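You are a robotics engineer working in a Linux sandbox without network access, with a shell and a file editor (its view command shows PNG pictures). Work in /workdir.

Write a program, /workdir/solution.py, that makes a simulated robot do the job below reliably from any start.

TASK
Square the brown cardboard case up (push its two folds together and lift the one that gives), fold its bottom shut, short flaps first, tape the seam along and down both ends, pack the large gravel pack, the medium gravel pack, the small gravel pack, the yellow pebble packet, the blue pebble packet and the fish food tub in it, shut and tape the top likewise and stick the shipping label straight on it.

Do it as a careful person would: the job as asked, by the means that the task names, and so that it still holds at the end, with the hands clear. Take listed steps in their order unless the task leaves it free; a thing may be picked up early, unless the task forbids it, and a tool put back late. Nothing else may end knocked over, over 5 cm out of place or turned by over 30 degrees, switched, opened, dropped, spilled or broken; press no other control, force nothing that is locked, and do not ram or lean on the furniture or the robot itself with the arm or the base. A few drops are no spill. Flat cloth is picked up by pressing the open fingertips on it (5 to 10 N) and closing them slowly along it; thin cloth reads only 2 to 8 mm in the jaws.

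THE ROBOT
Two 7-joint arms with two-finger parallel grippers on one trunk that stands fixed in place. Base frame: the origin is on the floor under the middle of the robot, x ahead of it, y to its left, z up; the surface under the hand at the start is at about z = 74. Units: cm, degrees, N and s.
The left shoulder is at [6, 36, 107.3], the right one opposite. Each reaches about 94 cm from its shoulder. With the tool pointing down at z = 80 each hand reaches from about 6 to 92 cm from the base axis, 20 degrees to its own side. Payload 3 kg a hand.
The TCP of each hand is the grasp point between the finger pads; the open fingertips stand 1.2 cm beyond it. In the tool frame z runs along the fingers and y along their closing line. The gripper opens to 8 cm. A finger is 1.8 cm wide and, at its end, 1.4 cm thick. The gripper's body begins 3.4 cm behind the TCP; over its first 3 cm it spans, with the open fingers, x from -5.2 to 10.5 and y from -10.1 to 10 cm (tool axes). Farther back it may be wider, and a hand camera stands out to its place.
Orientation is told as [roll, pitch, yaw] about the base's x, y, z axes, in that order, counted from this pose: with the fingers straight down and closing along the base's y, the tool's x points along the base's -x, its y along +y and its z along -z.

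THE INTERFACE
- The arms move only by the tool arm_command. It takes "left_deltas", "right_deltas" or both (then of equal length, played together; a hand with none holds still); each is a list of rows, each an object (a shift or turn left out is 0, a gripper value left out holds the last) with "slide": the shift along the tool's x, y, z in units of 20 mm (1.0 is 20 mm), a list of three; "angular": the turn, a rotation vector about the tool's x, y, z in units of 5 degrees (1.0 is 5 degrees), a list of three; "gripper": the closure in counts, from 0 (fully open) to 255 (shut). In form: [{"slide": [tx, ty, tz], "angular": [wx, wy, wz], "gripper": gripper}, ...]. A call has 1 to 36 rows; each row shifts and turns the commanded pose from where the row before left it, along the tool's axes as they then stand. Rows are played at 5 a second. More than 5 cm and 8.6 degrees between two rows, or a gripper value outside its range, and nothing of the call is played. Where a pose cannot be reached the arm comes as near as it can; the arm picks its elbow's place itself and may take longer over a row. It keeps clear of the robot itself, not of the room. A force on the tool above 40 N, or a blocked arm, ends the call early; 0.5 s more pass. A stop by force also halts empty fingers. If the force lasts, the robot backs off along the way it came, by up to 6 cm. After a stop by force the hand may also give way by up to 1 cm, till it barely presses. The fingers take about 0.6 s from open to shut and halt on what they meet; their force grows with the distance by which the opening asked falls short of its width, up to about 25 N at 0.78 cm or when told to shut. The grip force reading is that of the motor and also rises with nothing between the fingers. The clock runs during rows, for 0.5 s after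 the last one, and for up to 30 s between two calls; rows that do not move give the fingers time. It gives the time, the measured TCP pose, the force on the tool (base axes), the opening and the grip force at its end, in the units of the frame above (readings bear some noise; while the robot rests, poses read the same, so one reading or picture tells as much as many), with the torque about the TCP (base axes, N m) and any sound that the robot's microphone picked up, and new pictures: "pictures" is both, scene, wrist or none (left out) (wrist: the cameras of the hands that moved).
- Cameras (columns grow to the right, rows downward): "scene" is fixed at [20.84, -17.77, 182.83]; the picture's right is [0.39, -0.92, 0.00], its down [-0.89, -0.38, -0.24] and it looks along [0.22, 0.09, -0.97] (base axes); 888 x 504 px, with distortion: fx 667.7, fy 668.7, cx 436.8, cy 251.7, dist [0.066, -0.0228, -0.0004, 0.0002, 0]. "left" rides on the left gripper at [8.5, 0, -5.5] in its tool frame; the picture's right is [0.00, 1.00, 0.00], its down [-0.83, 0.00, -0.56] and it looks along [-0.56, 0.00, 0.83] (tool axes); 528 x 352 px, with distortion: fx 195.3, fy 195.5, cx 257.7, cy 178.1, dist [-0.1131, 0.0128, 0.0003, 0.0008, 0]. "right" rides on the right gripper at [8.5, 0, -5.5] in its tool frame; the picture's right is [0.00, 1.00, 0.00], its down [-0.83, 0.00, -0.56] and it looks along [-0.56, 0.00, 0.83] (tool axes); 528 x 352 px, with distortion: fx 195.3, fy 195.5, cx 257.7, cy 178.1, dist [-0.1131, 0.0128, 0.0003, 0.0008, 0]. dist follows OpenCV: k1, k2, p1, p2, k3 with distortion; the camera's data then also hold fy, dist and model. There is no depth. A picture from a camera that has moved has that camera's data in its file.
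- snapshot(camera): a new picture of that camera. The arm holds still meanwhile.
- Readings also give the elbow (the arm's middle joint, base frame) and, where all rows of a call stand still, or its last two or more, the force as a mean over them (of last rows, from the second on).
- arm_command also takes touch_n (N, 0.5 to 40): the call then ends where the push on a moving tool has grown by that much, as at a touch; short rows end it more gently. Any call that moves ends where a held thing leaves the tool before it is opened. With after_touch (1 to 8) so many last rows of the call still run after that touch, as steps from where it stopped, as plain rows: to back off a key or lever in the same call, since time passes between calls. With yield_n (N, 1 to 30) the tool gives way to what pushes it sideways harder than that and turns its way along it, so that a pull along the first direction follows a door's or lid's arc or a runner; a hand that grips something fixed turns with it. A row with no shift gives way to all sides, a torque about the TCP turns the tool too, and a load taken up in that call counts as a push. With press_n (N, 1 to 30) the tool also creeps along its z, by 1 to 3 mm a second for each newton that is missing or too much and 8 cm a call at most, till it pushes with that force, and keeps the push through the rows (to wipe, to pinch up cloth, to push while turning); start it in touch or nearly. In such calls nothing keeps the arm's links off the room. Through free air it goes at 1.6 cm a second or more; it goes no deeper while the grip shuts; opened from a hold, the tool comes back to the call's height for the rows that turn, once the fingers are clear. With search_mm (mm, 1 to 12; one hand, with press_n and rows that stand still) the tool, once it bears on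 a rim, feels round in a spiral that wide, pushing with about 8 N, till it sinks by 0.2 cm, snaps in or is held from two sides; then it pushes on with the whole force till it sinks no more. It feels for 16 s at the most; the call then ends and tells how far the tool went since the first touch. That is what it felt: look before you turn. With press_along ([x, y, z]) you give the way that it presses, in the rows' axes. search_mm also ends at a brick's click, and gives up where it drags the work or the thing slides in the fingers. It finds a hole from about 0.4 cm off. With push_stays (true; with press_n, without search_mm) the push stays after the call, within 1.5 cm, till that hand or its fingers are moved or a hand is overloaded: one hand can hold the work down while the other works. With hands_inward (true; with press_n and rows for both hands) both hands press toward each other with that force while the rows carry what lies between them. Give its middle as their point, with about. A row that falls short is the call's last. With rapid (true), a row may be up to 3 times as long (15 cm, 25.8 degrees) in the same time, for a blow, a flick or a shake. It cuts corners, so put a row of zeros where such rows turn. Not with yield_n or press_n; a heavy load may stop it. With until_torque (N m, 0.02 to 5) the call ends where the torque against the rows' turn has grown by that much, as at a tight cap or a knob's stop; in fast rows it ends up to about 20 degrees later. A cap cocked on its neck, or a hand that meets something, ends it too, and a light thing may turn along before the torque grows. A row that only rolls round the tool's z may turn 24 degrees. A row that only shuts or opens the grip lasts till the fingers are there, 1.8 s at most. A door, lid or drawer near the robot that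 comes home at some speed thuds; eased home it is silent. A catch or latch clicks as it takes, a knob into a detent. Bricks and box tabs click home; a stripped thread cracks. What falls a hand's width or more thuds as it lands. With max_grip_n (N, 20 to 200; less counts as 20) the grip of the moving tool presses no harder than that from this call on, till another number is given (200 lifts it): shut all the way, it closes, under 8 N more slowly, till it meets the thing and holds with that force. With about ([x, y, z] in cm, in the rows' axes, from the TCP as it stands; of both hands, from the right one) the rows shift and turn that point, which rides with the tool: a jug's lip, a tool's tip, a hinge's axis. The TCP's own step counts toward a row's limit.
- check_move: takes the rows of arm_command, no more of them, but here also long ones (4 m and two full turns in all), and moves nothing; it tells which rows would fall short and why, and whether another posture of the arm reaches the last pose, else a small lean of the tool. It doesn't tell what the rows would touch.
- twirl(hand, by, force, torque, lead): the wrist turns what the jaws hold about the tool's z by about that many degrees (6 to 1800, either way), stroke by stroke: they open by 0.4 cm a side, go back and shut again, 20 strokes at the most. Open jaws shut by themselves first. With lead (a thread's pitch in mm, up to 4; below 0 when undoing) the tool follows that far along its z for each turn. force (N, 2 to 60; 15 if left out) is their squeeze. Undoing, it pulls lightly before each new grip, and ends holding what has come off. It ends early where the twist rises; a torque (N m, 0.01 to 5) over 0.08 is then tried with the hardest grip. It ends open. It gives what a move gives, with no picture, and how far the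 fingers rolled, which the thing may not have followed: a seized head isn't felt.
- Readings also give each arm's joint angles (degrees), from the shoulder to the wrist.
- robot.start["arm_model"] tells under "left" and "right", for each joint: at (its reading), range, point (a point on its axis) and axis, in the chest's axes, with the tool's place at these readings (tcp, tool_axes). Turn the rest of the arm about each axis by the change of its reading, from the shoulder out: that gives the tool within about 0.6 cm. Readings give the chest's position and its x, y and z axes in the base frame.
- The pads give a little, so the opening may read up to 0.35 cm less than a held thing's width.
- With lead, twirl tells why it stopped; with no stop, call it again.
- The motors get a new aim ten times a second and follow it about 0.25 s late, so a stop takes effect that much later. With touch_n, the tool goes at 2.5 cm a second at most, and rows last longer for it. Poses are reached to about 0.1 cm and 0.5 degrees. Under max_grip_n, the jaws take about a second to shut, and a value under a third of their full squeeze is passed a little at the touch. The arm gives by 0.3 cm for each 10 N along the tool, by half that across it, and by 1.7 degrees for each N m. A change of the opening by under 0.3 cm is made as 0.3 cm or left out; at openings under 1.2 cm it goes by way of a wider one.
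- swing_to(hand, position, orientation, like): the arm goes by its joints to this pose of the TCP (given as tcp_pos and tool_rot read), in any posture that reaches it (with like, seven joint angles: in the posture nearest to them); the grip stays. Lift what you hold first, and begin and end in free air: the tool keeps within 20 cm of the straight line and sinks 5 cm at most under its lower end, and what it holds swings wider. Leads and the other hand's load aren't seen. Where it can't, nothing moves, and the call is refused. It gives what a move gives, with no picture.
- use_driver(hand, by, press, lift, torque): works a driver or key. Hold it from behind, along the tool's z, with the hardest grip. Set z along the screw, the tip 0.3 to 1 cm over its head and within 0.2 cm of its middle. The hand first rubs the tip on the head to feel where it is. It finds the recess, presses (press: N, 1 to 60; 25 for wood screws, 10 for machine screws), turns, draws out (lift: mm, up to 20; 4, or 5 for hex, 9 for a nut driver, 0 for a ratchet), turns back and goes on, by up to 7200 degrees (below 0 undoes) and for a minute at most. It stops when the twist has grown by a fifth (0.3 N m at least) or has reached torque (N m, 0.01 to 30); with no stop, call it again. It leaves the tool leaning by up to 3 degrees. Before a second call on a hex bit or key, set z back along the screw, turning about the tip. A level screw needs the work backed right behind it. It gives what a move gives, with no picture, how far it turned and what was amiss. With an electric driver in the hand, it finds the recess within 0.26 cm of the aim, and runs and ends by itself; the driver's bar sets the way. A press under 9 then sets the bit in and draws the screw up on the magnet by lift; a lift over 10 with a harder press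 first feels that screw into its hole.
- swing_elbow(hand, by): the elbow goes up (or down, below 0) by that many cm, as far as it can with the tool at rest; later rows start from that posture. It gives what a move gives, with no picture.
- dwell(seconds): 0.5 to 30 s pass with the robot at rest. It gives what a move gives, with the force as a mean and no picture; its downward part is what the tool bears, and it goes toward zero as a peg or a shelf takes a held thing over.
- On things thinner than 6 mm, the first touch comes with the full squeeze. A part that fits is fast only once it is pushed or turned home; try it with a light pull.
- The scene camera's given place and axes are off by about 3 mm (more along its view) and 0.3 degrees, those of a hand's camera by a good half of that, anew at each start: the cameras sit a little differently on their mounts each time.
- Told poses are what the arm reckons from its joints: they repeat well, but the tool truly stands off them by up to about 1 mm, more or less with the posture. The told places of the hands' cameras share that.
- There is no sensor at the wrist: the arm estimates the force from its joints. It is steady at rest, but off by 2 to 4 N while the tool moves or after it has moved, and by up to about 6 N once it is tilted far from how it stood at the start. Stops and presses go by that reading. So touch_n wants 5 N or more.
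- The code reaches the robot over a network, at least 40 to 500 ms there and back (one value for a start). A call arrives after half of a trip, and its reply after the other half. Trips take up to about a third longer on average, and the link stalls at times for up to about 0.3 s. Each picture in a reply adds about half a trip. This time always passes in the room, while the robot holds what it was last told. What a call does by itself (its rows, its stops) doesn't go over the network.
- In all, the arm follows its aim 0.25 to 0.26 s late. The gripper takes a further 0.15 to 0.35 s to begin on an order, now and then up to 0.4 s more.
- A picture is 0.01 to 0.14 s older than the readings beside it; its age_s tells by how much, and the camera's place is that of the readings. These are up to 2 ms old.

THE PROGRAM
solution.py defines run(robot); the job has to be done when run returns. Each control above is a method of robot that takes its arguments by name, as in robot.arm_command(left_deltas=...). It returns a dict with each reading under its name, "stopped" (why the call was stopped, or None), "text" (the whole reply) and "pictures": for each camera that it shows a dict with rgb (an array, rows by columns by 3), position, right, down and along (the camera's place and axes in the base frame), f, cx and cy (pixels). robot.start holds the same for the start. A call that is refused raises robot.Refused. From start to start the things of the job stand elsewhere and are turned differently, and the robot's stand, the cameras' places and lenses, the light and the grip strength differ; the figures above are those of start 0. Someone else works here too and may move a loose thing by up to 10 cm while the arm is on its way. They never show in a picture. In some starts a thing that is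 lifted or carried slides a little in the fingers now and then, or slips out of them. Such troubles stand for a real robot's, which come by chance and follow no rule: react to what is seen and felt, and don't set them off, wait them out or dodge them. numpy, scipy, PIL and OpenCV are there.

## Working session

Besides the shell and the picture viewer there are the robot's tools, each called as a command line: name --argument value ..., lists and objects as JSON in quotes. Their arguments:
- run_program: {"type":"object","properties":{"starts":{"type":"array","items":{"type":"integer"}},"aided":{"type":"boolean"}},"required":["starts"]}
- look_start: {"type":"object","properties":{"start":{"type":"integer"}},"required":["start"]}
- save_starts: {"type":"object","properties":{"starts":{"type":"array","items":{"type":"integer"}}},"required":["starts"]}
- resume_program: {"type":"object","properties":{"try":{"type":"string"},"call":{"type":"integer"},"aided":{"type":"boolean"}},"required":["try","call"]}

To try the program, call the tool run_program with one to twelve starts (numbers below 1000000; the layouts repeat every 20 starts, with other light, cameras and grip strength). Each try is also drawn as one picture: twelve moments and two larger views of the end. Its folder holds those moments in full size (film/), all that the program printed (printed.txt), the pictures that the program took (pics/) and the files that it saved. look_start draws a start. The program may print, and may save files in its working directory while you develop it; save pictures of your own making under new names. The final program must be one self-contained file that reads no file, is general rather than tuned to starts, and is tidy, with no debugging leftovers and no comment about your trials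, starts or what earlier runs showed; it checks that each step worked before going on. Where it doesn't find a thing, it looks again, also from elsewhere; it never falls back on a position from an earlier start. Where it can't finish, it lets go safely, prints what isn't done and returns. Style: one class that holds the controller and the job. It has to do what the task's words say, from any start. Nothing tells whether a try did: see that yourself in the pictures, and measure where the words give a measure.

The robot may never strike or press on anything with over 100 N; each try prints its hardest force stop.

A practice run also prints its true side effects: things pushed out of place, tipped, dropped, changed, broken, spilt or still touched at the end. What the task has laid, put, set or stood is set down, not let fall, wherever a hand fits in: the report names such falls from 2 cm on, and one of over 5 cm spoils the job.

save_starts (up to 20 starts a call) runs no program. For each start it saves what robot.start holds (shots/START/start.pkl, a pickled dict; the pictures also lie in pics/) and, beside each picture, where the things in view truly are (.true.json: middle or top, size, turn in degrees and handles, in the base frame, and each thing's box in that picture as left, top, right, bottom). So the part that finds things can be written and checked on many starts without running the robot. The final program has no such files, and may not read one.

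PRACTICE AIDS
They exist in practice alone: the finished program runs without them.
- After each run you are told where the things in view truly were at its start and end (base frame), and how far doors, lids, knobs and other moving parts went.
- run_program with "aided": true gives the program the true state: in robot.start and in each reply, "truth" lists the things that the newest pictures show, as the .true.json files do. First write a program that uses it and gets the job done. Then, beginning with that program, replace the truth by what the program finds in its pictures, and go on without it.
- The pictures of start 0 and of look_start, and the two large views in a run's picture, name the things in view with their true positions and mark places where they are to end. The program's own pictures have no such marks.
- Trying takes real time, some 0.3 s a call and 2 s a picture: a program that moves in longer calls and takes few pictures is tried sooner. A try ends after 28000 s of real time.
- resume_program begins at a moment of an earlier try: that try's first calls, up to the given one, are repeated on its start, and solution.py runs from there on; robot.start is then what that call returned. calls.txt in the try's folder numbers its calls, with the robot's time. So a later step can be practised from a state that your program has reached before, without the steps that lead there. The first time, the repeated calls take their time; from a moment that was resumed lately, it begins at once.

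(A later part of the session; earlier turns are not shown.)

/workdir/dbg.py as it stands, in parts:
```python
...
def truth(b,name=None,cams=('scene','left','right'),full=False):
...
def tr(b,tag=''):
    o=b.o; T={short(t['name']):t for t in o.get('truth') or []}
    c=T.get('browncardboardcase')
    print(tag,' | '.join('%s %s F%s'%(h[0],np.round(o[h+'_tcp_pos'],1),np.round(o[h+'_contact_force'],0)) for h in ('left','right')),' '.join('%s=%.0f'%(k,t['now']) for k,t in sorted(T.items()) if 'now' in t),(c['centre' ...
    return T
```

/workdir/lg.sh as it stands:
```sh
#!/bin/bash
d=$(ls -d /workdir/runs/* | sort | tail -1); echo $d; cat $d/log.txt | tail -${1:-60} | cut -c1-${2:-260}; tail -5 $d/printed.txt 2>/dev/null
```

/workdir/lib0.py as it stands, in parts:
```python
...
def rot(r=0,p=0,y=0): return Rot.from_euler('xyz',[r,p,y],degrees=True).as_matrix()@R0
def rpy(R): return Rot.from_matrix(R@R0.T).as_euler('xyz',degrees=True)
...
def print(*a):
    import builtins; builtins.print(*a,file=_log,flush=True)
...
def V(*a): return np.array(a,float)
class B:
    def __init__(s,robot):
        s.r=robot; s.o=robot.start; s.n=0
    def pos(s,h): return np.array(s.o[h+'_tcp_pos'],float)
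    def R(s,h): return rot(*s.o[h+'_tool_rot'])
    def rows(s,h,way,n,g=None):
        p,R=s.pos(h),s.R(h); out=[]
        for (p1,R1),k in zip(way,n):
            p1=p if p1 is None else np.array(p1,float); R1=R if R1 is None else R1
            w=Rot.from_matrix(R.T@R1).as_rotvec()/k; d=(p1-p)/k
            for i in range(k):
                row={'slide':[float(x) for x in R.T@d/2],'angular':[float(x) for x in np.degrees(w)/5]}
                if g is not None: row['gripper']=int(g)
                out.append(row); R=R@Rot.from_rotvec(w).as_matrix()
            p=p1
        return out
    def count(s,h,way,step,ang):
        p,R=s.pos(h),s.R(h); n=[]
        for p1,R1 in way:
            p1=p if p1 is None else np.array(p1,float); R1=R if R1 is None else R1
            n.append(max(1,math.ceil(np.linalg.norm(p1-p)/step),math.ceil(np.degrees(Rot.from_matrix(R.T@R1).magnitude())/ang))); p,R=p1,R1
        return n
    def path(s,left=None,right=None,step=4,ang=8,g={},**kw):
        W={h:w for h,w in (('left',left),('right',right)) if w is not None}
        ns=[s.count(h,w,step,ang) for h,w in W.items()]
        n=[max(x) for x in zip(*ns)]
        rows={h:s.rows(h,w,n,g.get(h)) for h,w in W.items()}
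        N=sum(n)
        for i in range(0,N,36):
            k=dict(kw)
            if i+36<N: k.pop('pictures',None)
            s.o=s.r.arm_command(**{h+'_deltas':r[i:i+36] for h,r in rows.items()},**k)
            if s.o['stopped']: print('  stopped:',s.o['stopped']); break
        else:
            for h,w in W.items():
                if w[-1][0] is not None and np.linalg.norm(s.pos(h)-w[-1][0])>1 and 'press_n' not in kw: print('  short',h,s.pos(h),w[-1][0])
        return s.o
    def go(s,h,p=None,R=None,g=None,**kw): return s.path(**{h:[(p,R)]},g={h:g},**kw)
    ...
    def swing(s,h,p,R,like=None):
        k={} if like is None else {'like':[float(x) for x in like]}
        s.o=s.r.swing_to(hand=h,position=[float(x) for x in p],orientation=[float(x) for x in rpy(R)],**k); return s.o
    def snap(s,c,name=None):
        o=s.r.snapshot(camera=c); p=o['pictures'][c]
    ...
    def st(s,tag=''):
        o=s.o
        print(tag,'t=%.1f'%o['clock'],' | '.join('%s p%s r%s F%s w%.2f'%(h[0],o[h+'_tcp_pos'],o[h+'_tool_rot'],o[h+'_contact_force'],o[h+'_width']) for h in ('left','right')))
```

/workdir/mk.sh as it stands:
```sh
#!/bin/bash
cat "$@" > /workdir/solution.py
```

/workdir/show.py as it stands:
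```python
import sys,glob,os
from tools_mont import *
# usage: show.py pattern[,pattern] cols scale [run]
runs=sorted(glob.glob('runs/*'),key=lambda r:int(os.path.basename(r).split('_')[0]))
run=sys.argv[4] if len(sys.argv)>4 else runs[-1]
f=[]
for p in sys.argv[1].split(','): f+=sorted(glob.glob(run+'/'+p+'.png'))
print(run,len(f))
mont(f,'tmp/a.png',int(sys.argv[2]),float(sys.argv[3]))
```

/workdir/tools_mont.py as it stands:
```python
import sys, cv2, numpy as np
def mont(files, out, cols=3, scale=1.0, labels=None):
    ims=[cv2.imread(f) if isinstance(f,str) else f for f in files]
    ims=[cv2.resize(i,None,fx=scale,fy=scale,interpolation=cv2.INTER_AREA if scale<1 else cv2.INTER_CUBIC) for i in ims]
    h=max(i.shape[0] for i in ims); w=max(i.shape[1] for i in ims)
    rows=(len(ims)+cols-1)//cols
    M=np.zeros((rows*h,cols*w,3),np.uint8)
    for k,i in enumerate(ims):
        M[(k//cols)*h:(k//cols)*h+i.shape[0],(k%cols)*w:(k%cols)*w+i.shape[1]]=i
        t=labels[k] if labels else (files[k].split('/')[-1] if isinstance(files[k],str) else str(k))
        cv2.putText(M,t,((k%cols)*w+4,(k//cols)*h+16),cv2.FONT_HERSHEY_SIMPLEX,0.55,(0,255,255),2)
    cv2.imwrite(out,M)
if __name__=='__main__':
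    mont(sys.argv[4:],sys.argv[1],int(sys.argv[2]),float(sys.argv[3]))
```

View /workdir/tmp/a.png

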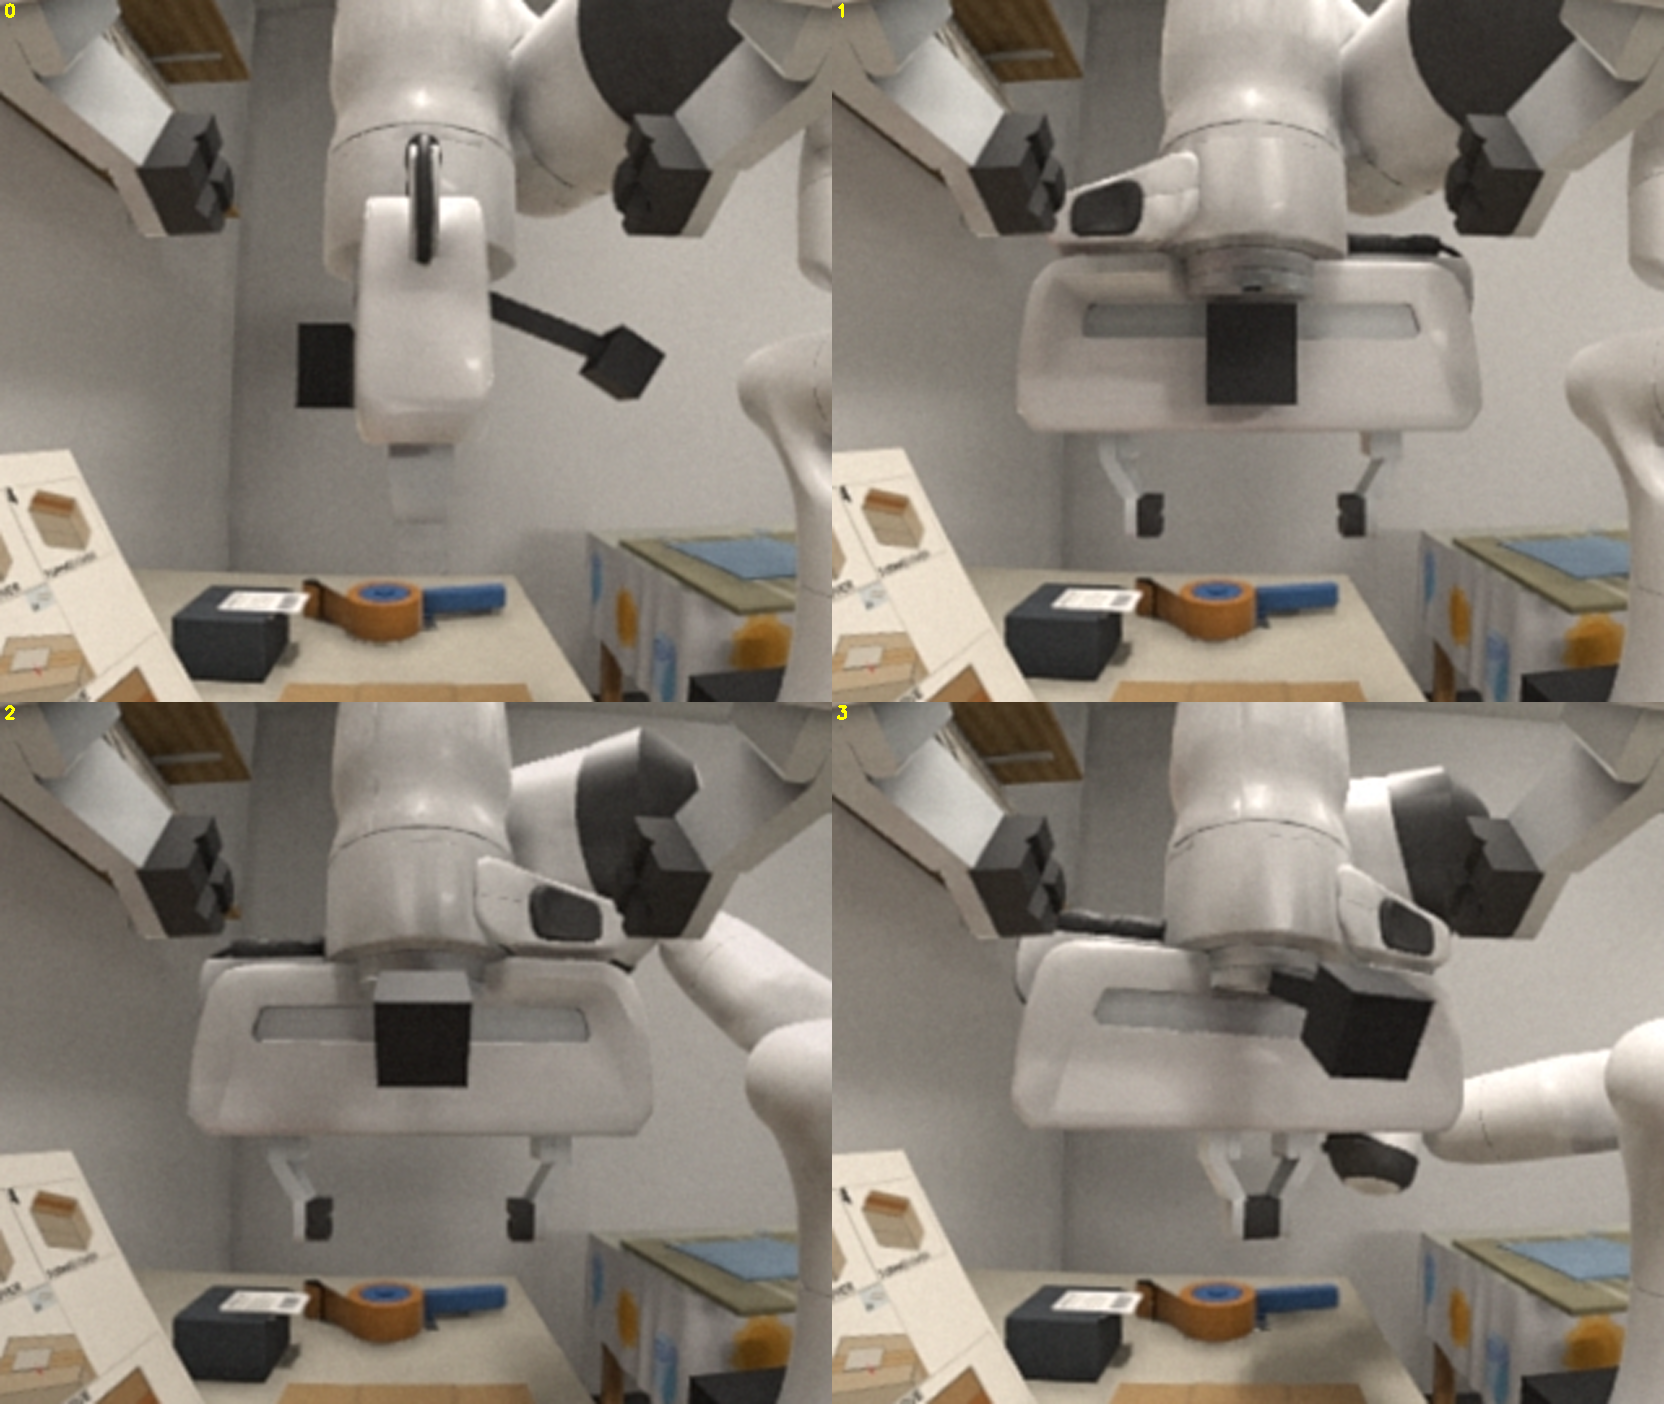

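```bash
cd /workdir
cat > e5.py <<'E'
def run(robot):
    b=B(robot)
    X=49; yl=-8; yr=-48
    b.path(left=[(V(X,yl+1.2,95),rot(0,0,-90))],right=[(V(X,yr-2,95),rot(0,0,90))])
    b.path(left=[(V(X,yl+1.2,75.35),None)],right=[(V(X,yr-2,75.35),None)],step=1.5); b.st()
    truth(b,'s0')
    b.go('right',V(X,yr+3,75.35),touch_n=8,step=0.3); tr(b)
    p=b.pos('right')
    for i in range(1,11):
        b.go('right',p+V(0,0.25*i,0.1*i),step=0.3); T=tr(b)
        if T['lW']['now']>5: break
    truth(b,'s1')
E
./mk.sh lib0.py dbg.py e5.py
```

```text
(no output)
```

run_program --starts '[0]' --aided true

```text
start 0: the program ran to its end; ended at 20 s after 19 calls; force stops 1, the hardest at 41 N; side effects: order box is still touched; order box back is still touched; order box left is still touched; order tray is still touched; picture: runs/008_start0/film.png
truly, at the start (base frame, cm): large gravel pack middle [37.7, 2.0, 76.3], turned -92.0 degrees; brown cardboard case inside top [44.5, -20.0, 82.3], turned -90.0 degrees; medium gravel pack middle [46.0, 2.0, 76.0], turned -89.0 degrees; small gravel pack middle [54.3, 2.0, 75.8], turned -86.0 degrees; yellow pebble packet middle [37.7, 12.7, 75.7], turned -88.0 degrees; blue pebble packet middle [46.0, 12.7, 75.7], turned -93.0 degrees; fish food tub middle [54.3, 12.7, 76.3], turned -90.0 degrees; shipping label middle [66.5, -55.0, 81.5], turned -90.0 degrees; brown cardboard case back wall middle [49.0, -36.0, 75.0], turned to 178.0 degrees (shut 90.0, open 0.0); brown cardboard case back bottom flap middle [40.0, -36.0, 75.0], turned to 0.0 degrees (shut 90.0, open 0.0); brown cardboard case back top flap middle [58.0, -36.0, 75.0], turned to 0.0 degrees (shut 90.0, open 0.0); order tray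 middle [46.0, 6.5, 74.6], turned -90.0 degrees; brown cardboard case front bottom flap middle [40.0, -20.0, 74.1], turned to 0.0 degrees (shut 90.0, open 0.0); brown cardboard case front top flap middle [58.0, -20.0, 74.1], turned to 0.0 degrees (shut 90.0, open 0.0); brown cardboard case left bottom flap middle [40.3, -16.0, 74.8], turned to 0.0 degrees (shut 90.0, open 0.0); brown cardboard case left wall middle [49.0, -16.0, 74.8], turned to 2.0 degrees (shut 90.0, open 0.0)
truly, at the end (base frame, cm): brown cardboard case middle [49.3, -17.3, 74.2], turned -91.0 degrees; large gravel pack middle [37.8, 2.9, 76.3], turned -91.0 degrees; brown cardboard case inside top [44.8, -17.2, 82.3], turned -91.0 degrees; medium gravel pack middle [46.1, 3.0, 76.0], turned -88.0 degrees; small gravel pack middle [54.4, 3.1, 75.8], turned -85.0 degrees; blue pebble packet middle [46.0, 13.7, 75.7], turned -92.0 degrees; fish food tub middle [54.3, 13.8, 76.3], turned -89.0 degrees; shipping label middle [66.5, -55.0, 81.5], turned -90.0 degrees; brown cardboard case left wall middle [49.3, -13.2, 74.9], turned to 2.9 degrees (shut 90.0, open 0.0); brown cardboard case right wall middle [49.1, -37.3, 74.6], turned to 2.9 degrees (shut 90.0, open 0.0); brown cardboard case left bottom flap middle [40.6, -13.1, 74.9], turned to 0.0 degrees (shut 90.0, open 0.0); brown cardboard case left top flap middle [58.0, -13.3, 74.9], turned to 0.0 degrees (shut 90.0, open 0.0); brown cardboard case right top flap middle [57.8, -37.3, 74.6], turned to -0.0 degrees (shut 90.0, open 0.0); order tray middle [46.1, 7.5, 74.6], turned -89.0 degrees; brown cardboard case right bottom flap middle [40.4, -37.2, 74.6], turned to -0.0 degrees (shut 90.0, open 0.0); brown cardboard case back wall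 middle [49.1, -33.2, 75.3], turned to 177.1 degrees (shut 90.0, open 0.0)
truly, parts that move: brown cardboard case back wall turns from 90 (shut) to 0 (open) degrees: 178 at the start, 176.1 to 178 on the way, 177.1 at the end; brown cardboard case back bottom flap turns from 90 (shut) to 0 (open) degrees: 0 at the start, 0 to 0 on the way, 0 at the end; brown cardboard case back top flap turns from 90 (shut) to 0 (open) degrees: 0 at the start, 0 to 0 on the way, 0 at the end; brown cardboard case front bottom flap turns from 90 (shut) to 0 (open) degrees: 0 at the start, 0 to 0 on the way, 0 at the end; brown cardboard case front top flap turns from 90 (shut) to 0 (open) degrees: 0 at the start, 0 to 0 on the way, 0 at the end; brown cardboard case left bottom flap turns from 90 (shut) to 0 (open) degrees: 0 at the start, 0 to 0 on the way, 0 at the end; brown cardboard case left wall turns from 90 (shut) to 0 (open) degrees: 2 at the start, 2 to 3.9 on the way, 2.9 at the end; brown cardboard case left top flap turns from 90 (shut) to 0 (open) degrees: 0 at the start, 0 to 0 on the way, 0 at the end
```

```bash
cd /workdir; ./lg.sh
```

```text
/workdir/runs/008_start0
 t=6.4 l p[48.95, -6.81, 75.43] r[-0.1, -0.2, -89.9] F[0.0, -1.1, 0.8] w8.02 | r p[49.13, -50.02, 75.39] r[0.1, 0.0, 89.9] F[1.1, -0.2, 1.2] w8.02
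   s0 bW=178 fB=0 fT=0 lB=0 lT=0 lW=2 rB=-0 rT=-0 rW=2 ('inside', [44.5, -20.0, 82.3], -90.0, None) ('bluetapegun', [49.0, -67.0, 76.9], 10.0, 0) ('browncardboardcase', [49.0, -20.0, 74.1], -90.0, 0)
  stopped: stopped in row 8 (right hand): the force on the tool changed by as much as was asked; the commanded pose now lies on the row's line, as far along as the tool got
 l [49.  -6.5 75.3] F[-1.  1.  1.] | r [ 49.  -48.3  75.4] F[ 1. -1. -0.] bW=178 lB=0 lT=0 lW=2 rB=-0 rT=-0 rW=2 ([49.0, -19.4, 74.1], -90.0, 0)
 l [49.  -6.4 75.3] F[-1.  2.  1.] | r [ 49.1 -48.2  75.5] F[ 1. -3. -1.] bW=178 lB=0 lT=0 lW=2 rB=-0 rT=-0 rW=2 ([49.0, -19.3, 74.2], -90.0, 0)
 l [49.  -6.2 75.3] F[-1.  6.  2.] | r [ 49.  -48.   75.6] F[ 1. -8. -1.] bW=178 lB=0 lT=0 lW=2 rB=-0 rT=-0 rW=2 ([49.0, -19.1, 74.2], -90.0, 0)
 l [49.  -6.  75.3] F[-2. 11.  3.] | r [ 49.1 -47.8  75.7] F[  0. -14.  -1.] bW=177 lB=0 lT=0 lW=3 rB=-0 rT=-0 rW=3 ([49.1, -18.9, 74.1], -90.0, 0)
 l [49.1 -5.9 75.3] F[-1. 15.  4.] | r [ 49.  -47.6  75.8] F[  1. -19.  -0.] bW=177 lB=0 lT=0 lW=3 rB=-0 rT=-0 rW=3 ([49.1, -18.7, 74.1], -90.0, 0)
 l [49.1 -5.6 75.3] F[-2. 21.  5.] | r [ 49.  -47.3  76. ] F[  0. -26.  -1.] bW=176 lB=0 lT=0 lW=4 rB=-0 rT=-0 rW=4 ([49.1, -18.5, 74.1], -90.0, 0)
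 l [49.2 -5.4 75.3] F[-2. 26.  7.] | r [ 49.  -47.1  76. ] F[ -1. -34.   1.] bW=176 lB=0 lT=0 lW=4 rB=-0 rT=-0 rW=4 ([49.1, -18.3, 74.2], -90.0, 0)
  stopped: stopped in row 2 (right hand): the force on the tool passed its limit at 41 N (the readings are from after the stop); the commanded pose is now the measured one
 l [49.2 -5.2 75.3] F[-2.  2.  1.] | r [ 49.  -47.   76.1] F[ 1. -2.  0.] bW=178 lB=0 lT=0 lW=2 rB=-0 rT=-0 rW=2 ([49.1, -18.1, 74.2], -90.0, 0)
 l [49.2 -5.  75.3] F[-1.  7.  4.] | r [ 49.1 -46.7  76.2] F[  1. -13.  -0.] bW=178 lB=0 lT=0 lW=2 rB=-0 rT=-0 rW=2 ([49.2, -17.9, 74.2], -90.0, 0)
 l [49.3 -4.7 75.3] F[-2. 14.  3.] | r [ 49.  -46.4  76.3] F[  2. -22.  -0.] bW=177 lB=0 lT=0 lW=3 rB=-0 rT=-0 rW=3 ([49.2, -17.6, 74.2], -91.0, 0)
 l [49.4 -4.4 75.3] F[-3. 20.  4.] | r [ 49.1 -46.   76.4] F[  1. -30.   0.] bW=177 lB=0 lT=0 lW=3 rB=-0 rT=-0 rW=3 ([49.3, -17.3, 74.2], -91.0, 0)
   s1 bW=177 lB=0 lT=0 lW=3 rB=-0 rT=-0 rW=3 ('browncardboardcase', [49.3, -17.3, 74.2], -91.0, 0) ('inside', [44.8, -17.2, 82.3], -91.0, None)
```

```bash
cd /workdir; python3 - <<'E'
s=open('lib0.py').read()
s=s.replace("s.r=robot; s.o=robot.start; s.n=0","s.r=robot; s.o=robot.start; s.n=0; s.cmd={}; s.sync()\n    def sync(s,*hs):\n        for h in hs or ('left','right'): s.cmd[h]=(s.pos(h),s.R(h))\n    def cp(s,h): return s.cmd[h][0].copy()\n    def cR(s,h): return s.cmd[h][1].copy()")
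s=s.replace("p,R=s.pos(h),s.R(h); out=[]","p,R=s.cmd[h]; out=[]").replace("p,R=s.pos(h),s.R(h); n=[]","p,R=s.cmd[h]; n=[]")
s=s.replace("            p=p1\n        return out","            p=p1\n        s.cmd[h]=(p,R)\n        return out")
s=s.replace("if s.o['stopped']: print('  stopped:',s.o['stopped']); break","""if s.o['stopped']:
                print('  stopped:',s.o['stopped'][:110])
                s.sync(*(() if 'limit' in s.o['stopped'] else W)); break""")
s=s.replace("""                if w[-1][0] is not None and np.linalg.norm(s.pos(h)-w[-1][0])>1 and 'press_n' not in kw: print('  short',h,s.pos(h),w[-1][0])""","""                if 'press_n' in kw or 'yield_n' in kw: s.sync(h)
                elif np.linalg.norm(s.pos(h)-s.cp(h))>1.5 or Rot.from_matrix(s.R(h).T@s.cR(h)).magnitude()>0.1:
                    print('  short',h,s.pos(h),s.cp(h),rpy(s.R(h)),rpy(s.cR(h)),[l for l in s.o['text'].split('\\n') if ':' not in l[:26] or 'note' in l[:10]]); s.sync(h)""")
s=s.replace("**k); return s.o\n    def snap","**k); s.sync(h); return s.o\n    def snap")
s+="""
def Rx(a): return Rot.from_euler('x',a,degrees=True).as_matrix()
def Ry(a): return Rot.from_euler('y',a,degrees=True).as_matrix()
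def Rz(a): return Rot.from_euler('z',a,degrees=True).as_matrix()
def sind(a): return math.sin(math.radians(a))
def cosd(a): return math.cos(math.radians(a))
"""
open('lib0.py','w').write(s)
E
cat > e5.py <<'E'
def run(robot):
    b=B(robot)
    X=49; yl=-8; yr=-48
    b.path(left=[(V(X,yl+1.2,95),rot(0,0,-90))],right=[(V(X,yr-2,95),rot(0,0,90))])
    b.path(left=[(V(X,yl+1.2,75.35),None)],right=[(V(X,yr-2,75.35),None)],step=1.5); b.st()
    b.go('right',V(X,yr+3,75.35),touch_n=8,step=0.3); tr(b)
    b.path(left=[(b.cp('left')+V(0,-0.7,0),None)],right=[(b.cp('right')+V(0,0.4,0),None)],step=0.3); tr(b)
    p=b.cp('right')
    def arc(t): return p+V(0,16*(cosd(2)-cosd(t)),16*(sind(t)-sind(2)))
    for t in (4,6,9,12,16,20,25,30,37,45):
        b.go('right',arc(t),step=0.5); T=tr(b,t)
    truth(b,'s1',full=True)
    for t in (37,30,20,10):
        b.go('right',arc(t)+V(0,-1,0),step=0.5); T=tr(b,t)
    b.go('right',b.cp('right')+V(0,-3,0),step=0.5); T=tr(b)
    b.o=robot.dwell(seconds=5); tr(b)
    truth(b,'s2')
E
./mk.sh lib0.py dbg.py e5.py
```

```text
(no output)
```

run_program --starts '[0]' --aided true

```text
start 0: the program ran to its end; ended at 37 s after 26 calls; force stops 0; side effects: none; picture: runs/009_start0/film.png
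truly, at the start (base frame, cm): large gravel pack middle [37.7, 2.0, 76.3], turned -92.0 degrees; brown cardboard case inside top [44.5, -20.0, 82.3], turned -90.0 degrees; medium gravel pack middle [46.0, 2.0, 76.0], turned -89.0 degrees; small gravel pack middle [54.3, 2.0, 75.8], turned -86.0 degrees; yellow pebble packet middle [37.7, 12.7, 75.7], turned -88.0 degrees; blue pebble packet middle [46.0, 12.7, 75.7], turned -93.0 degrees; fish food tub middle [54.3, 12.7, 76.3], turned -90.0 degrees; shipping label middle [66.5, -55.0, 81.5], turned -90.0 degrees; brown cardboard case back wall middle [49.0, -36.0, 75.0], turned to 178.0 degrees (shut 90.0, open 0.0); brown cardboard case back bottom flap middle [40.0, -36.0, 75.0], turned to 0.0 degrees (shut 90.0, open 0.0); brown cardboard case back top flap middle [58.0, -36.0, 75.0], turned to 0.0 degrees (shut 90.0, open 0.0); order tray middle [46.0, 6.5, 74.6], turned -90.0 degrees; brown cardboard case front bottom flap middle [40.0, -20.0, 74.1], turned to 0.0 degrees (shut 90.0, open 0.0); brown cardboard case front top flap middle [58.0, -20.0, 74.1], turned to 0.0 degrees (shut 90.0, open 0.0); brown cardboard case left bottom flap middle [40.3, -16.0, 74.8], turned to 0.0 degrees (shut 90.0, open 0.0); brown cardboard case left wall middle [49.0, -16.0, 74.8], turned to 2.0 degrees (shut 90.0, open 0.0)
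truly, at the end (base frame, cm): brown cardboard case middle [49.0, -20.1, 74.1], turned -90.0 degrees; large gravel pack middle [37.7, 2.0, 76.3], turned -92.0 degrees; brown cardboard case inside top [44.6, -20.1, 82.3], turned -90.0 degrees; medium gravel pack middle [46.0, 2.0, 76.0], turned -89.0 degrees; small gravel pack middle [54.3, 2.0, 75.8], turned -86.0 degrees; blue pebble packet middle [46.0, 12.7, 75.7], turned -93.0 degrees; fish food tub middle [54.3, 12.7, 76.3], turned -90.0 degrees; shipping label middle [66.5, -55.0, 81.5], turned -90.0 degrees; brown cardboard case left wall middle [49.0, -15.9, 76.1], turned to 11.4 degrees (shut 90.0, open 0.0); brown cardboard case right wall middle [49.0, -40.0, 75.7], turned to 11.4 degrees (shut 90.0, open 0.0); brown cardboard case left top flap middle [57.7, -15.9, 76.1], turned to 0.0 degrees (shut 90.0, open 0.0); brown cardboard case left bottom flap middle [40.3, -15.9, 76.1], turned to 0.0 degrees (shut 90.0, open 0.0); order tray middle [46.0, 6.5, 74.6], turned -90.0 degrees; brown cardboard case right top flap middle [57.7, -40.0, 75.7], turned to -0.0 degrees (shut 90.0, open 0.0); brown cardboard case right bottom flap middle [40.3, -40.0, 75.7], turned to -0.0 degrees (shut 90.0, open 0.0); blue tape gun middle [49.0, -67.0, 76.9], turned 10.0 degrees
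truly, parts that move: brown cardboard case back wall turns from 90 (shut) to 0 (open) degrees: 178 at the start, 130.2 to 178 on the way, 168.6 at the end; brown cardboard case back bottom flap turns from 90 (shut) to 0 (open) degrees: 0 at the start, 0 to 0 on the way, 0 at the end; brown cardboard case back top flap turns from 90 (shut) to 0 (open) degrees: 0 at the start, 0 to 0 on the way, 0 at the end; brown cardboard case front bottom flap turns from 90 (shut) to 0 (open) degrees: 0 at the start, 0 to 0 on the way, 0 at the end; brown cardboard case front top flap turns from 90 (shut) to 0 (open) degrees: 0 at the start, 0 to 0 on the way, 0 at the end; brown cardboard case left bottom flap turns from 90 (shut) to 0 (open) degrees: 0 at the start, 0 to 0 on the way, 0 at the end; brown cardboard case left wall turns from 90 (shut) to 0 (open) degrees: 2 at the start, 2 to 49.8 on the way, 11.4 at the end; brown cardboard case left top flap turns from 90 (shut) to 0 (open) degrees: 0 at the start, 0 to 0 on the way, 0 at the end
```

```bash
cd /workdir; ./lg.sh | sed 's/ [lrfb][BT]=-\?0//g'
```

```text
/workdir/runs/009_start0
 t=6.4 l p[49.02, -6.75, 75.41] r[0.2, -0.1, -89.9] F[-0.7, -0.9, 0.7] w8.02 | r p[48.97, -50.02, 75.31] r[0.0, 0.3, 89.9] F[1.1, -0.2, 1.3] w8.02
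  stopped: stopped in row 9 (right hand): the force on the tool changed by as much as was asked; the commanded pose now l
 l [49.  -6.5 75.3] F[-2. -0.  1.] | r [ 49.  -48.2  75.3] F[ 1. -1. -0.] bW=178 lW=2 
 l [49.2 -6.7 75.3] F[-2. 14.  4.] | r [ 49.  -48.4  75.4] F[  1. -14.  -0.] bW=178 lW=2 
4 l [49.2 -6.7 75.3] F[-2. 14.  3.] | r [ 49.  -48.3  75.9] F[  1. -13.  -1.] bW=176 lW=4 
6 l [49.2 -6.6 75.3] F[-1. 13.  3.] | r [ 49.  -48.3  76.5] F[  1. -13.  -1.] bW=174 lW=6 
9 l [49.2 -6.6 75.3] F[-1. 13.  2.] | r [ 49.  -48.2  77.3] F[  0. -11.  -0.] bW=171 lW=9 
12 l [49.2 -6.6 75.3] F[-1. 14.  4.] | r [ 49.1 -48.   78.2] F[ -0. -13.  -1.] bW=167 lW=13 
16 l [49.2 -6.6 75.3] F[-2. 14.  2.] | r [ 49.  -47.8  79.3] F[ -1. -13.   1.] bW=163 lW=17 
20 l [49.2 -6.7 75.3] F[-1. 12.  2.] | r [ 49.  -47.4  80.4] F[  1. -11.   1.] bW=158 lW=22 
25 l [49.2 -6.7 75.3] F[-2. 12.  2.] | r [ 49.  -46.8  81.7] F[  1. -10.   2.] bW=153 lW=27 
30 l [49.2 -6.7 75.3] F[-1. 11.  1.] | r [ 49.  -46.1  83. ] F[  1. -10.   3.] bW=148 lW=32 
37 l [49.1 -6.7 75.3] F[-1. 11.  2.] | r [ 49.  -45.   84.6] F[  0. -10.   4.] bW=140 lW=40 
45 l [49.1 -6.8 75.3] F[-1.  6.  0.] | r [ 49.  -43.4  86.3] F[ 1. -7.  3.] bW=131 lW=49 
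   s1 bW=130 lW=50 rW=50 ('browncardboardcase', [49.1, -20.0, 74.1], -90.0, 0) ('inside', [44.6, -20.0, 82.3], -90.0, None)
      bW [49.1, -30.3, 86.7] [-1.0, 0.0, 0.0] [49.1, -42.3, 86.5]
      lB [40.4, -13.0, 80.5] [0.0, -0.65, 0.76] [44.5, -13.0, 80.5]
      lT [57.8, -13.0, 80.5] [0.0, 0.65, -0.76] [53.8, -13.0, 80.5]
      lW [49.1, -13.0, 80.5] [-1.0, 0.0, 0.0] [49.1, -18.3, 86.5]
      rB [40.4, -37.2, 80.3] [0.0, 0.65, -0.76] [44.4, -37.2, 80.3]
      rT [57.8, -37.3, 80.3] [0.0, -0.65, 0.76] [53.7, -37.3, 80.3]
      rW [49.1, -37.3, 80.3] [-1.0, 0.0, 0.0] [49.1, -32.0, 74.3]
37 l [49.  -7.2 75.3] F[-1.  1.  1.] | r [ 49.  -45.7  84.4] F[ 1. -1.  1.] bW=142 lW=38 rW=38 ([49.0, -20.2, 74.4], -90.0, 1)
30 l [49.  -7.2 75.3] F[-1.  1.  2.] | r [ 49.  -46.8  82.8] F[ 0. -1.  1.] bW=149 lW=31 rW=31 ([49.0, -20.2, 74.2], -90.0, 0)
20 l [49.  -7.2 75.3] F[-1.  2.  2.] | r [ 49.  -47.9  80.3] F[ 0. -2.  2.] bW=158 lW=22 rW=22 ([49.0, -20.1, 74.1], -90.0, 0)
10 l [49.  -7.2 75.3] F[-0.  1.  1.] | r [ 49.  -48.7  77.6] F[-1. -2.  1.] bW=169 lW=11 rW=11 ([49.0, -20.1, 74.1], -90.0, 0)
 l [49.  -7.2 75.3] F[-0. -1. -1.] | r [ 49.  -51.6  77.5] F[ 0.  0. -0.] lW=11 rW=11 ([49.0, -20.1, 74.1], -90.0, 0)
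 l [49.  -7.2 75.3] F[-0. -1. -0.] | r [ 49.  -51.6  77.5] F[ 0. -0. -0.] lW=11 rW=11 ([49.0, -20.1, 74.1], -90.0, 0)
   s2 lW=11 rW=11 ('browncardboardcase', [49.0, -20.1, 74.1], -90.0, 0) ('inside', [44.6, -20.1, 82.3], -90.0, None) ('bluetapegun', [49.0, -67.0, 76.9], 10.0, 0)
```

```bash
cd /workdir; cat > e5.py <<'E'
def run(robot):
    b=B(robot)
    X=49; yl=-8; yr=-48
    b.path(left=[(V(X,yl+1.2,95),rot(0,0,-90))],right=[(V(X,yr-2,95),rot(0,0,90))])
    b.path(left=[(V(X,yl+1.2,75.35),None)],right=[(V(X,yr-2,75.35),None)],step=1.5)
    b.go('right',V(X,yr+3,75.35),touch_n=8,step=0.3); tr(b)
    b.path(left=[(b.cp('left')+V(0,-0.7,0),None)],right=[(b.cp('right')+V(0,0.4,0),None)],step=0.3); tr(b)
    p=b.cp('right'); q=b.cp('left')
    def arc(t): return p+V(0,16*(cosd(2)-cosd(t))-1.0*min(1,max(0,(t-10)/30)),16*(sind(t)-sind(2)))
    def stop(t):
        up=min(1.5,max(0,(t-55)/10)); return q+V(0,max(0,4.3-(5.3+up)*cosd(t)/sind(t)),up)
    for ts in ([4,6,9,12,16,20,25,30],[37,45],[50,55],[60,65],[70,75],[80,85],[90],[95]):
        b.path(right=[(arc(t),None) for t in ts],left=[(stop(t),None) for t in ts],step=0.5); T=tr(b,ts[-1])
    truth(b,'s1')
    for t in (85,75,65,55,45):
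        b.go('right',arc(t)+V(0,-1,0),step=0.7); T=tr(b,t)
    b.go('right',b.cp('right')+V(0,-3,0),step=0.7); T=tr(b)
    b.o=robot.dwell(seconds=3); tr(b)
    truth(b,'s2',full=True)
E
./mk.sh lib0.py dbg.py e5.py
```

```text
(no output)
```

run_program --starts '[0]' --aided true

```text
start 0: the program ran to its end; ended at 40 s after 25 calls; force stops 0; side effects: none; picture: runs/010_start0/film.png
truly, at the start (base frame, cm): large gravel pack middle [37.7, 2.0, 76.3], turned -92.0 degrees; brown cardboard case inside top [44.5, -20.0, 82.3], turned -90.0 degrees; medium gravel pack middle [46.0, 2.0, 76.0], turned -89.0 degrees; small gravel pack middle [54.3, 2.0, 75.8], turned -86.0 degrees; yellow pebble packet middle [37.7, 12.7, 75.7], turned -88.0 degrees; blue pebble packet middle [46.0, 12.7, 75.7], turned -93.0 degrees; fish food tub middle [54.3, 12.7, 76.3], turned -90.0 degrees; shipping label middle [66.5, -55.0, 81.5], turned -90.0 degrees; brown cardboard case back wall middle [49.0, -36.0, 75.0], turned to 178.0 degrees (shut 90.0, open 0.0); brown cardboard case back bottom flap middle [40.0, -36.0, 75.0], turned to 0.0 degrees (shut 90.0, open 0.0); brown cardboard case back top flap middle [58.0, -36.0, 75.0], turned to 0.0 degrees (shut 90.0, open 0.0); order tray middle [46.0, 6.5, 74.6], turned -90.0 degrees; brown cardboard case front bottom flap middle [40.0, -20.0, 74.1], turned to 0.0 degrees (shut 90.0, open 0.0); brown cardboard case front top flap middle [58.0, -20.0, 74.1], turned to 0.0 degrees (shut 90.0, open 0.0); brown cardboard case left bottom flap middle [40.3, -16.0, 74.8], turned to 0.0 degrees (shut 90.0, open 0.0); brown cardboard case left wall middle [49.0, -16.0, 74.8], turned to 2.0 degrees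 (shut 90.0, open 0.0)
truly, at the end (base frame, cm): brown cardboard case middle [49.0, -16.7, 74.2], turned -90.0 degrees; large gravel pack middle [37.7, 2.0, 76.3], turned -92.0 degrees; brown cardboard case inside top [44.5, -16.7, 82.3], turned -90.0 degrees; medium gravel pack middle [46.2, 3.4, 76.0], turned -94.0 degrees; small gravel pack middle [54.3, 2.3, 75.8], turned -86.0 degrees; blue pebble packet middle [46.0, 12.7, 75.7], turned -93.0 degrees; fish food tub middle [54.3, 12.7, 76.3], turned -90.0 degrees; shipping label middle [66.5, -55.0, 81.5], turned -90.0 degrees; brown cardboard case left wall middle [49.0, -11.7, 78.2], turned to 27.8 degrees (shut 90.0, open 0.0); order tray middle [46.0, 6.5, 74.6], turned -90.0 degrees; brown cardboard case left top flap middle [57.7, -11.7, 78.2], turned to 0.0 degrees (shut 90.0, open 0.0); brown cardboard case left bottom flap middle [40.3, -11.7, 78.2], turned to 0.0 degrees (shut 90.0, open 0.0); brown cardboard case right wall middle [49.0, -35.9, 77.9], turned to 27.8 degrees (shut 90.0, open 0.0); brown cardboard case front top flap middle [58.0, -16.7, 74.2], turned to -0.0 degrees (shut 90.0, open 0.0); brown cardboard case front bottom flap middle [39.9, -16.7, 74.2], turned to 0.0 degrees (shut 90.0, open 0.0); brown cardboard case right bottom flap middle [40.3, -35.9, 77.9], turned to 0.0 degrees (shut 90.0, open 0.0)
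truly, parts that move: brown cardboard case back wall turns from 90 (shut) to 0 (open) degrees: 178 at the start, 92.6 to 178 on the way, 152.2 at the end; brown cardboard case back bottom flap turns from 90 (shut) to 0 (open) degrees: 0 at the start, 0 to 0 on the way, 0 at the end; brown cardboard case back top flap turns from 90 (shut) to 0 (open) degrees: 0 at the start, 0 to 0 on the way, 0 at the end; brown cardboard case front bottom flap turns from 90 (shut) to 0 (open) degrees: 0 at the start, 0 to 0.1 on the way, 0 at the end; brown cardboard case front top flap turns from 90 (shut) to 0 (open) degrees: 0 at the start, 0 to 0 on the way, -0 at the end; brown cardboard case left bottom flap turns from 90 (shut) to 0 (open) degrees: 0 at the start, 0 to 0 on the way, 0 at the end; brown cardboard case left wall turns from 90 (shut) to 0 (open) degrees: 2 at the start, 2 to 87.4 on the way, 27.8 at the end; brown cardboard case left top flap turns from 90 (shut) to 0 (open) degrees: 0 at the start, 0 to 0 on the way, 0 at the end
```

```bash
cd /workdir; ./lg.sh | sed 's/ [lrfb][BT]=-\?0//g'; python3 show.py 's1,s2' 1 1
```

```text
/workdir/runs/010_start0
  stopped: stopped in row 8 (right hand): the force on the tool changed by as much as was asked; the commanded pose now l
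 l [49.  -6.6 75.4] F[-1.  0.  1.] | r [ 49.  -48.3  75.3] F[ 1. -1.  0.] bW=178 lW=2 
 l [49.1 -6.7 75.3] F[-2. 12.  3.] | r [ 49.  -48.4  75.4] F[  1. -13.   0.] bW=178 lW=2 
30 l [49.  -6.9 75.3] F[-1.  6.  1.] | r [ 49.  -46.7  82.8] F[ 1. -6.  0.] bW=150 lW=30 
45 l [49.  -7.1 75.3] F[-2.  2.  0.] | r [ 49.  -44.4  86.2] F[ 2. -4.  1.] bW=134 lW=46 
55 l [49.1 -6.7 75.6] F[-1.  2.  5.] | r [ 49.  -42.3  87.9] F[ 1. -6. -1.] bW=125 lW=55 
65 l [49.1 -5.7 76.3] F[-0.  4.  2.] | r [ 49.  -39.9  89.4] F[-0. -6.  1.] bW=114 lW=66 
75 l [49.1 -4.6 76.9] F[-0.  3.  2.] | r [ 49.  -37.3  90.4] F[-0. -5.  1.] bW=104 lW=76 
85 l [49.1 -3.4 77. ] F[-0.  2.  2.] | r [ 49.  -34.5  90.7] F[ 1. -4.  0.] bW=93 lW=87 
90 l [49.1 -2.8 77. ] F[-0.  2.  1.] | r [ 48.9 -33.2  90.8] F[ 0. -4.  0.] bW=93 lW=87 
95 l [49.1 -2.  76.8] F[-2.  9.  1.] | r [ 49.  -32.   90.8] F[  0. -13.   2.] bW=93 lW=87 
   s1 bW=93 lW=87 rW=87 ('inside', [44.6, -19.0, 84.2], -90.0, None) ('browncardboardcase', [49.0, -20.4, 76.1], -90.0, 10)
85 l [49.1 -2.4 76.9] F[-0. -1.  0.] | r [ 49.  -35.4  90.7] F[-0. -0. -0.] bW=115 lW=65 rW=65 ([49.0, -17.6, 75.7], -90.0, 8)
75 l [49.1 -2.4 76.9] F[-0. -1.  0.] | r [ 49.  -38.2  90.2] F[0. 0. 0.] bW=152 lW=28 rW=28 ([49.0, -16.7, 74.2], -90.0, 0)
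65 l [49.1 -2.4 76.9] F[-1. -1.  0.] | r [ 49.  -40.8  89.3] F[1. 0. 1.] bW=152 lW=28 rW=28 ([49.0, -16.7, 74.2], -90.0, 0)
55 l [49.1 -2.4 76.9] F[-1. -0.  0.] | r [ 49.  -43.2  87.9] F[ 0. -0.  0.] bW=152 lW=28 rW=28 ([49.0, -16.7, 74.2], -90.0, 0)
45 l [49.1 -2.4 76.9] F[-1. -0.  0.] | r [ 49.  -45.4  86.1] F[-0.  1.  1.] bW=152 lW=28 rW=28 ([49.0, -16.7, 74.2], -90.0, 0)
 l [49.1 -2.4 76.9] F[-1. -0.  0.] | r [ 49.  -48.3  86.2] F[-0.  1.  0.] bW=152 lW=28 rW=28 ([49.0, -16.7, 74.2], -90.0, 0)
 l [49.1 -2.4 76.9] F[-1. -0.  0.] | r [ 49.  -48.3  86.2] F[-0.  1. -0.] bW=152 lW=28 rW=28 ([49.0, -16.7, 74.2], -90.0, 0)
   s2 lW=28 rW=28 ('browncardboardcase', [49.0, -16.7, 74.2], -90.0, 0) ('inside', [44.5, -16.7, 82.3], -90.0, None)
      fB [39.9, -16.7, 74.2] [0.0, 1.0, 0.0] [44.0, -16.7, 74.1]
      fT [58.0, -16.7, 74.2] [0.0, -1.0, 0.0] [54.0, -16.7, 74.2]
      lB [40.3, -11.7, 78.2] [0.0, -0.88, 0.47] [44.3, -11.7, 78.2]
      lT [57.7, -11.7, 78.2] [0.0, 0.88, -0.47] [53.6, -11.7, 78.2]
      lW [49.0, -11.7, 78.2] [-1.0, 0.0, 0.0] [49.0, -18.9, 81.8]
      rB [40.3, -35.9, 77.9] [0.0, 0.88, -0.47] [44.3, -35.9, 77.9]
      rW [49.0, -35.9, 77.9] [-1.0, 0.0, 0.0] [49.0, -28.7, 74.3]
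runs/010_start0 2
```

View /workdir/tmp/a.png

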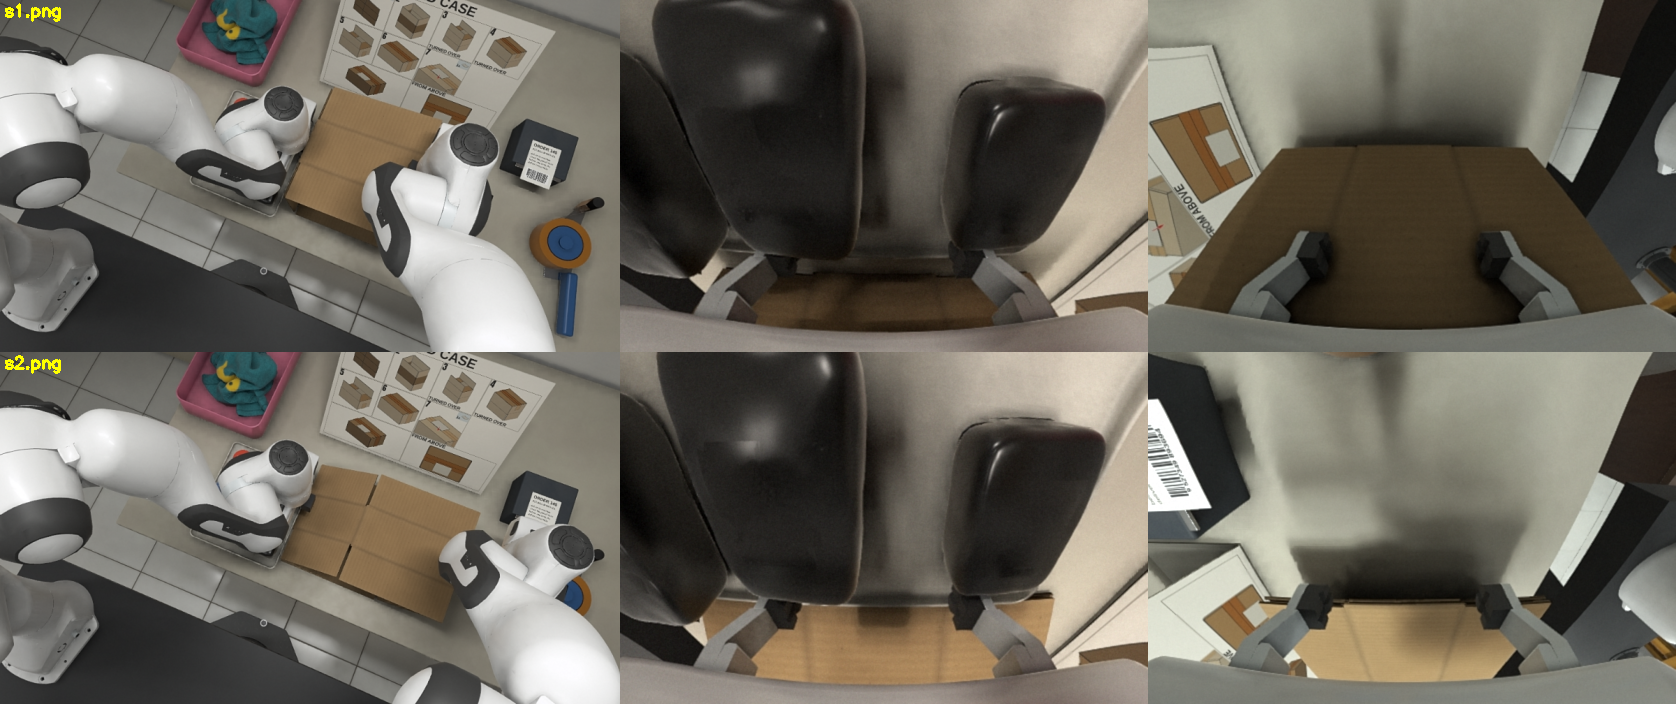

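```bash
cd /workdir; cat > e5.py <<'E'
def run(robot):
    b=B(robot)
    X=49; yl=-8; yr=-48
    b.path(left=[(V(X,yl+1.2,95),rot(0,0,-90))],right=[(V(X,yr-2,95),rot(0,0,90))])
    b.path(left=[(V(X,yl+1.2,75.35),None)],right=[(V(X,yr-2,75.35),None)],step=1.5)
    b.go('right',V(X,yr+3,75.35),touch_n=8,step=0.3); tr(b)
    b.path(left=[(b.cp('left')+V(0,-0.7,0),None)],right=[(b.cp('right')+V(0,0.4,0),None)],step=0.3); tr(b)
    p=b.cp('right'); q=b.cp('left')
    def arc(t): return p+V(0,16*(cosd(2)-cosd(t))-1.0*min(1,max(0,(t-10)/30)),16*(sind(t)-sind(2))-0.6*min(1,max(0,(t-20)/30)))
    def stop(t):
        up=min(1.3,max(0,(t-55)/10)); return q+V(0,max(0,4.3-(5.3+up)*cosd(t)/sind(t)),up)
    def sweep(ts,off=V(0,0,0)):
        b.path(right=[(arc(t)+off,None) for t in ts],left=[(stop(t),None) for t in ts],step=1.5 if ts[0]>10 else 0.7); return tr(b,ts[-1])
    sweep([4,6,9,12,16,20,25,30])
    for hold in (0,0,10,30,30):
        sweep([30,37,45,50,55,60,65,70,75])
        if hold: b.o=robot.dwell(seconds=hold); print('hold',hold,b.o['right_mean force'])
        sweep([70,65,60,55,50,45,37,30,25,20,15],V(0,-0.5,0))
        b.go('right',b.cp('right')+V(0,-1,0)); tr(b)
        sweep([15,20,25])
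E
./mk.sh lib0.py dbg.py e5.py
```

```text
(no output)
```

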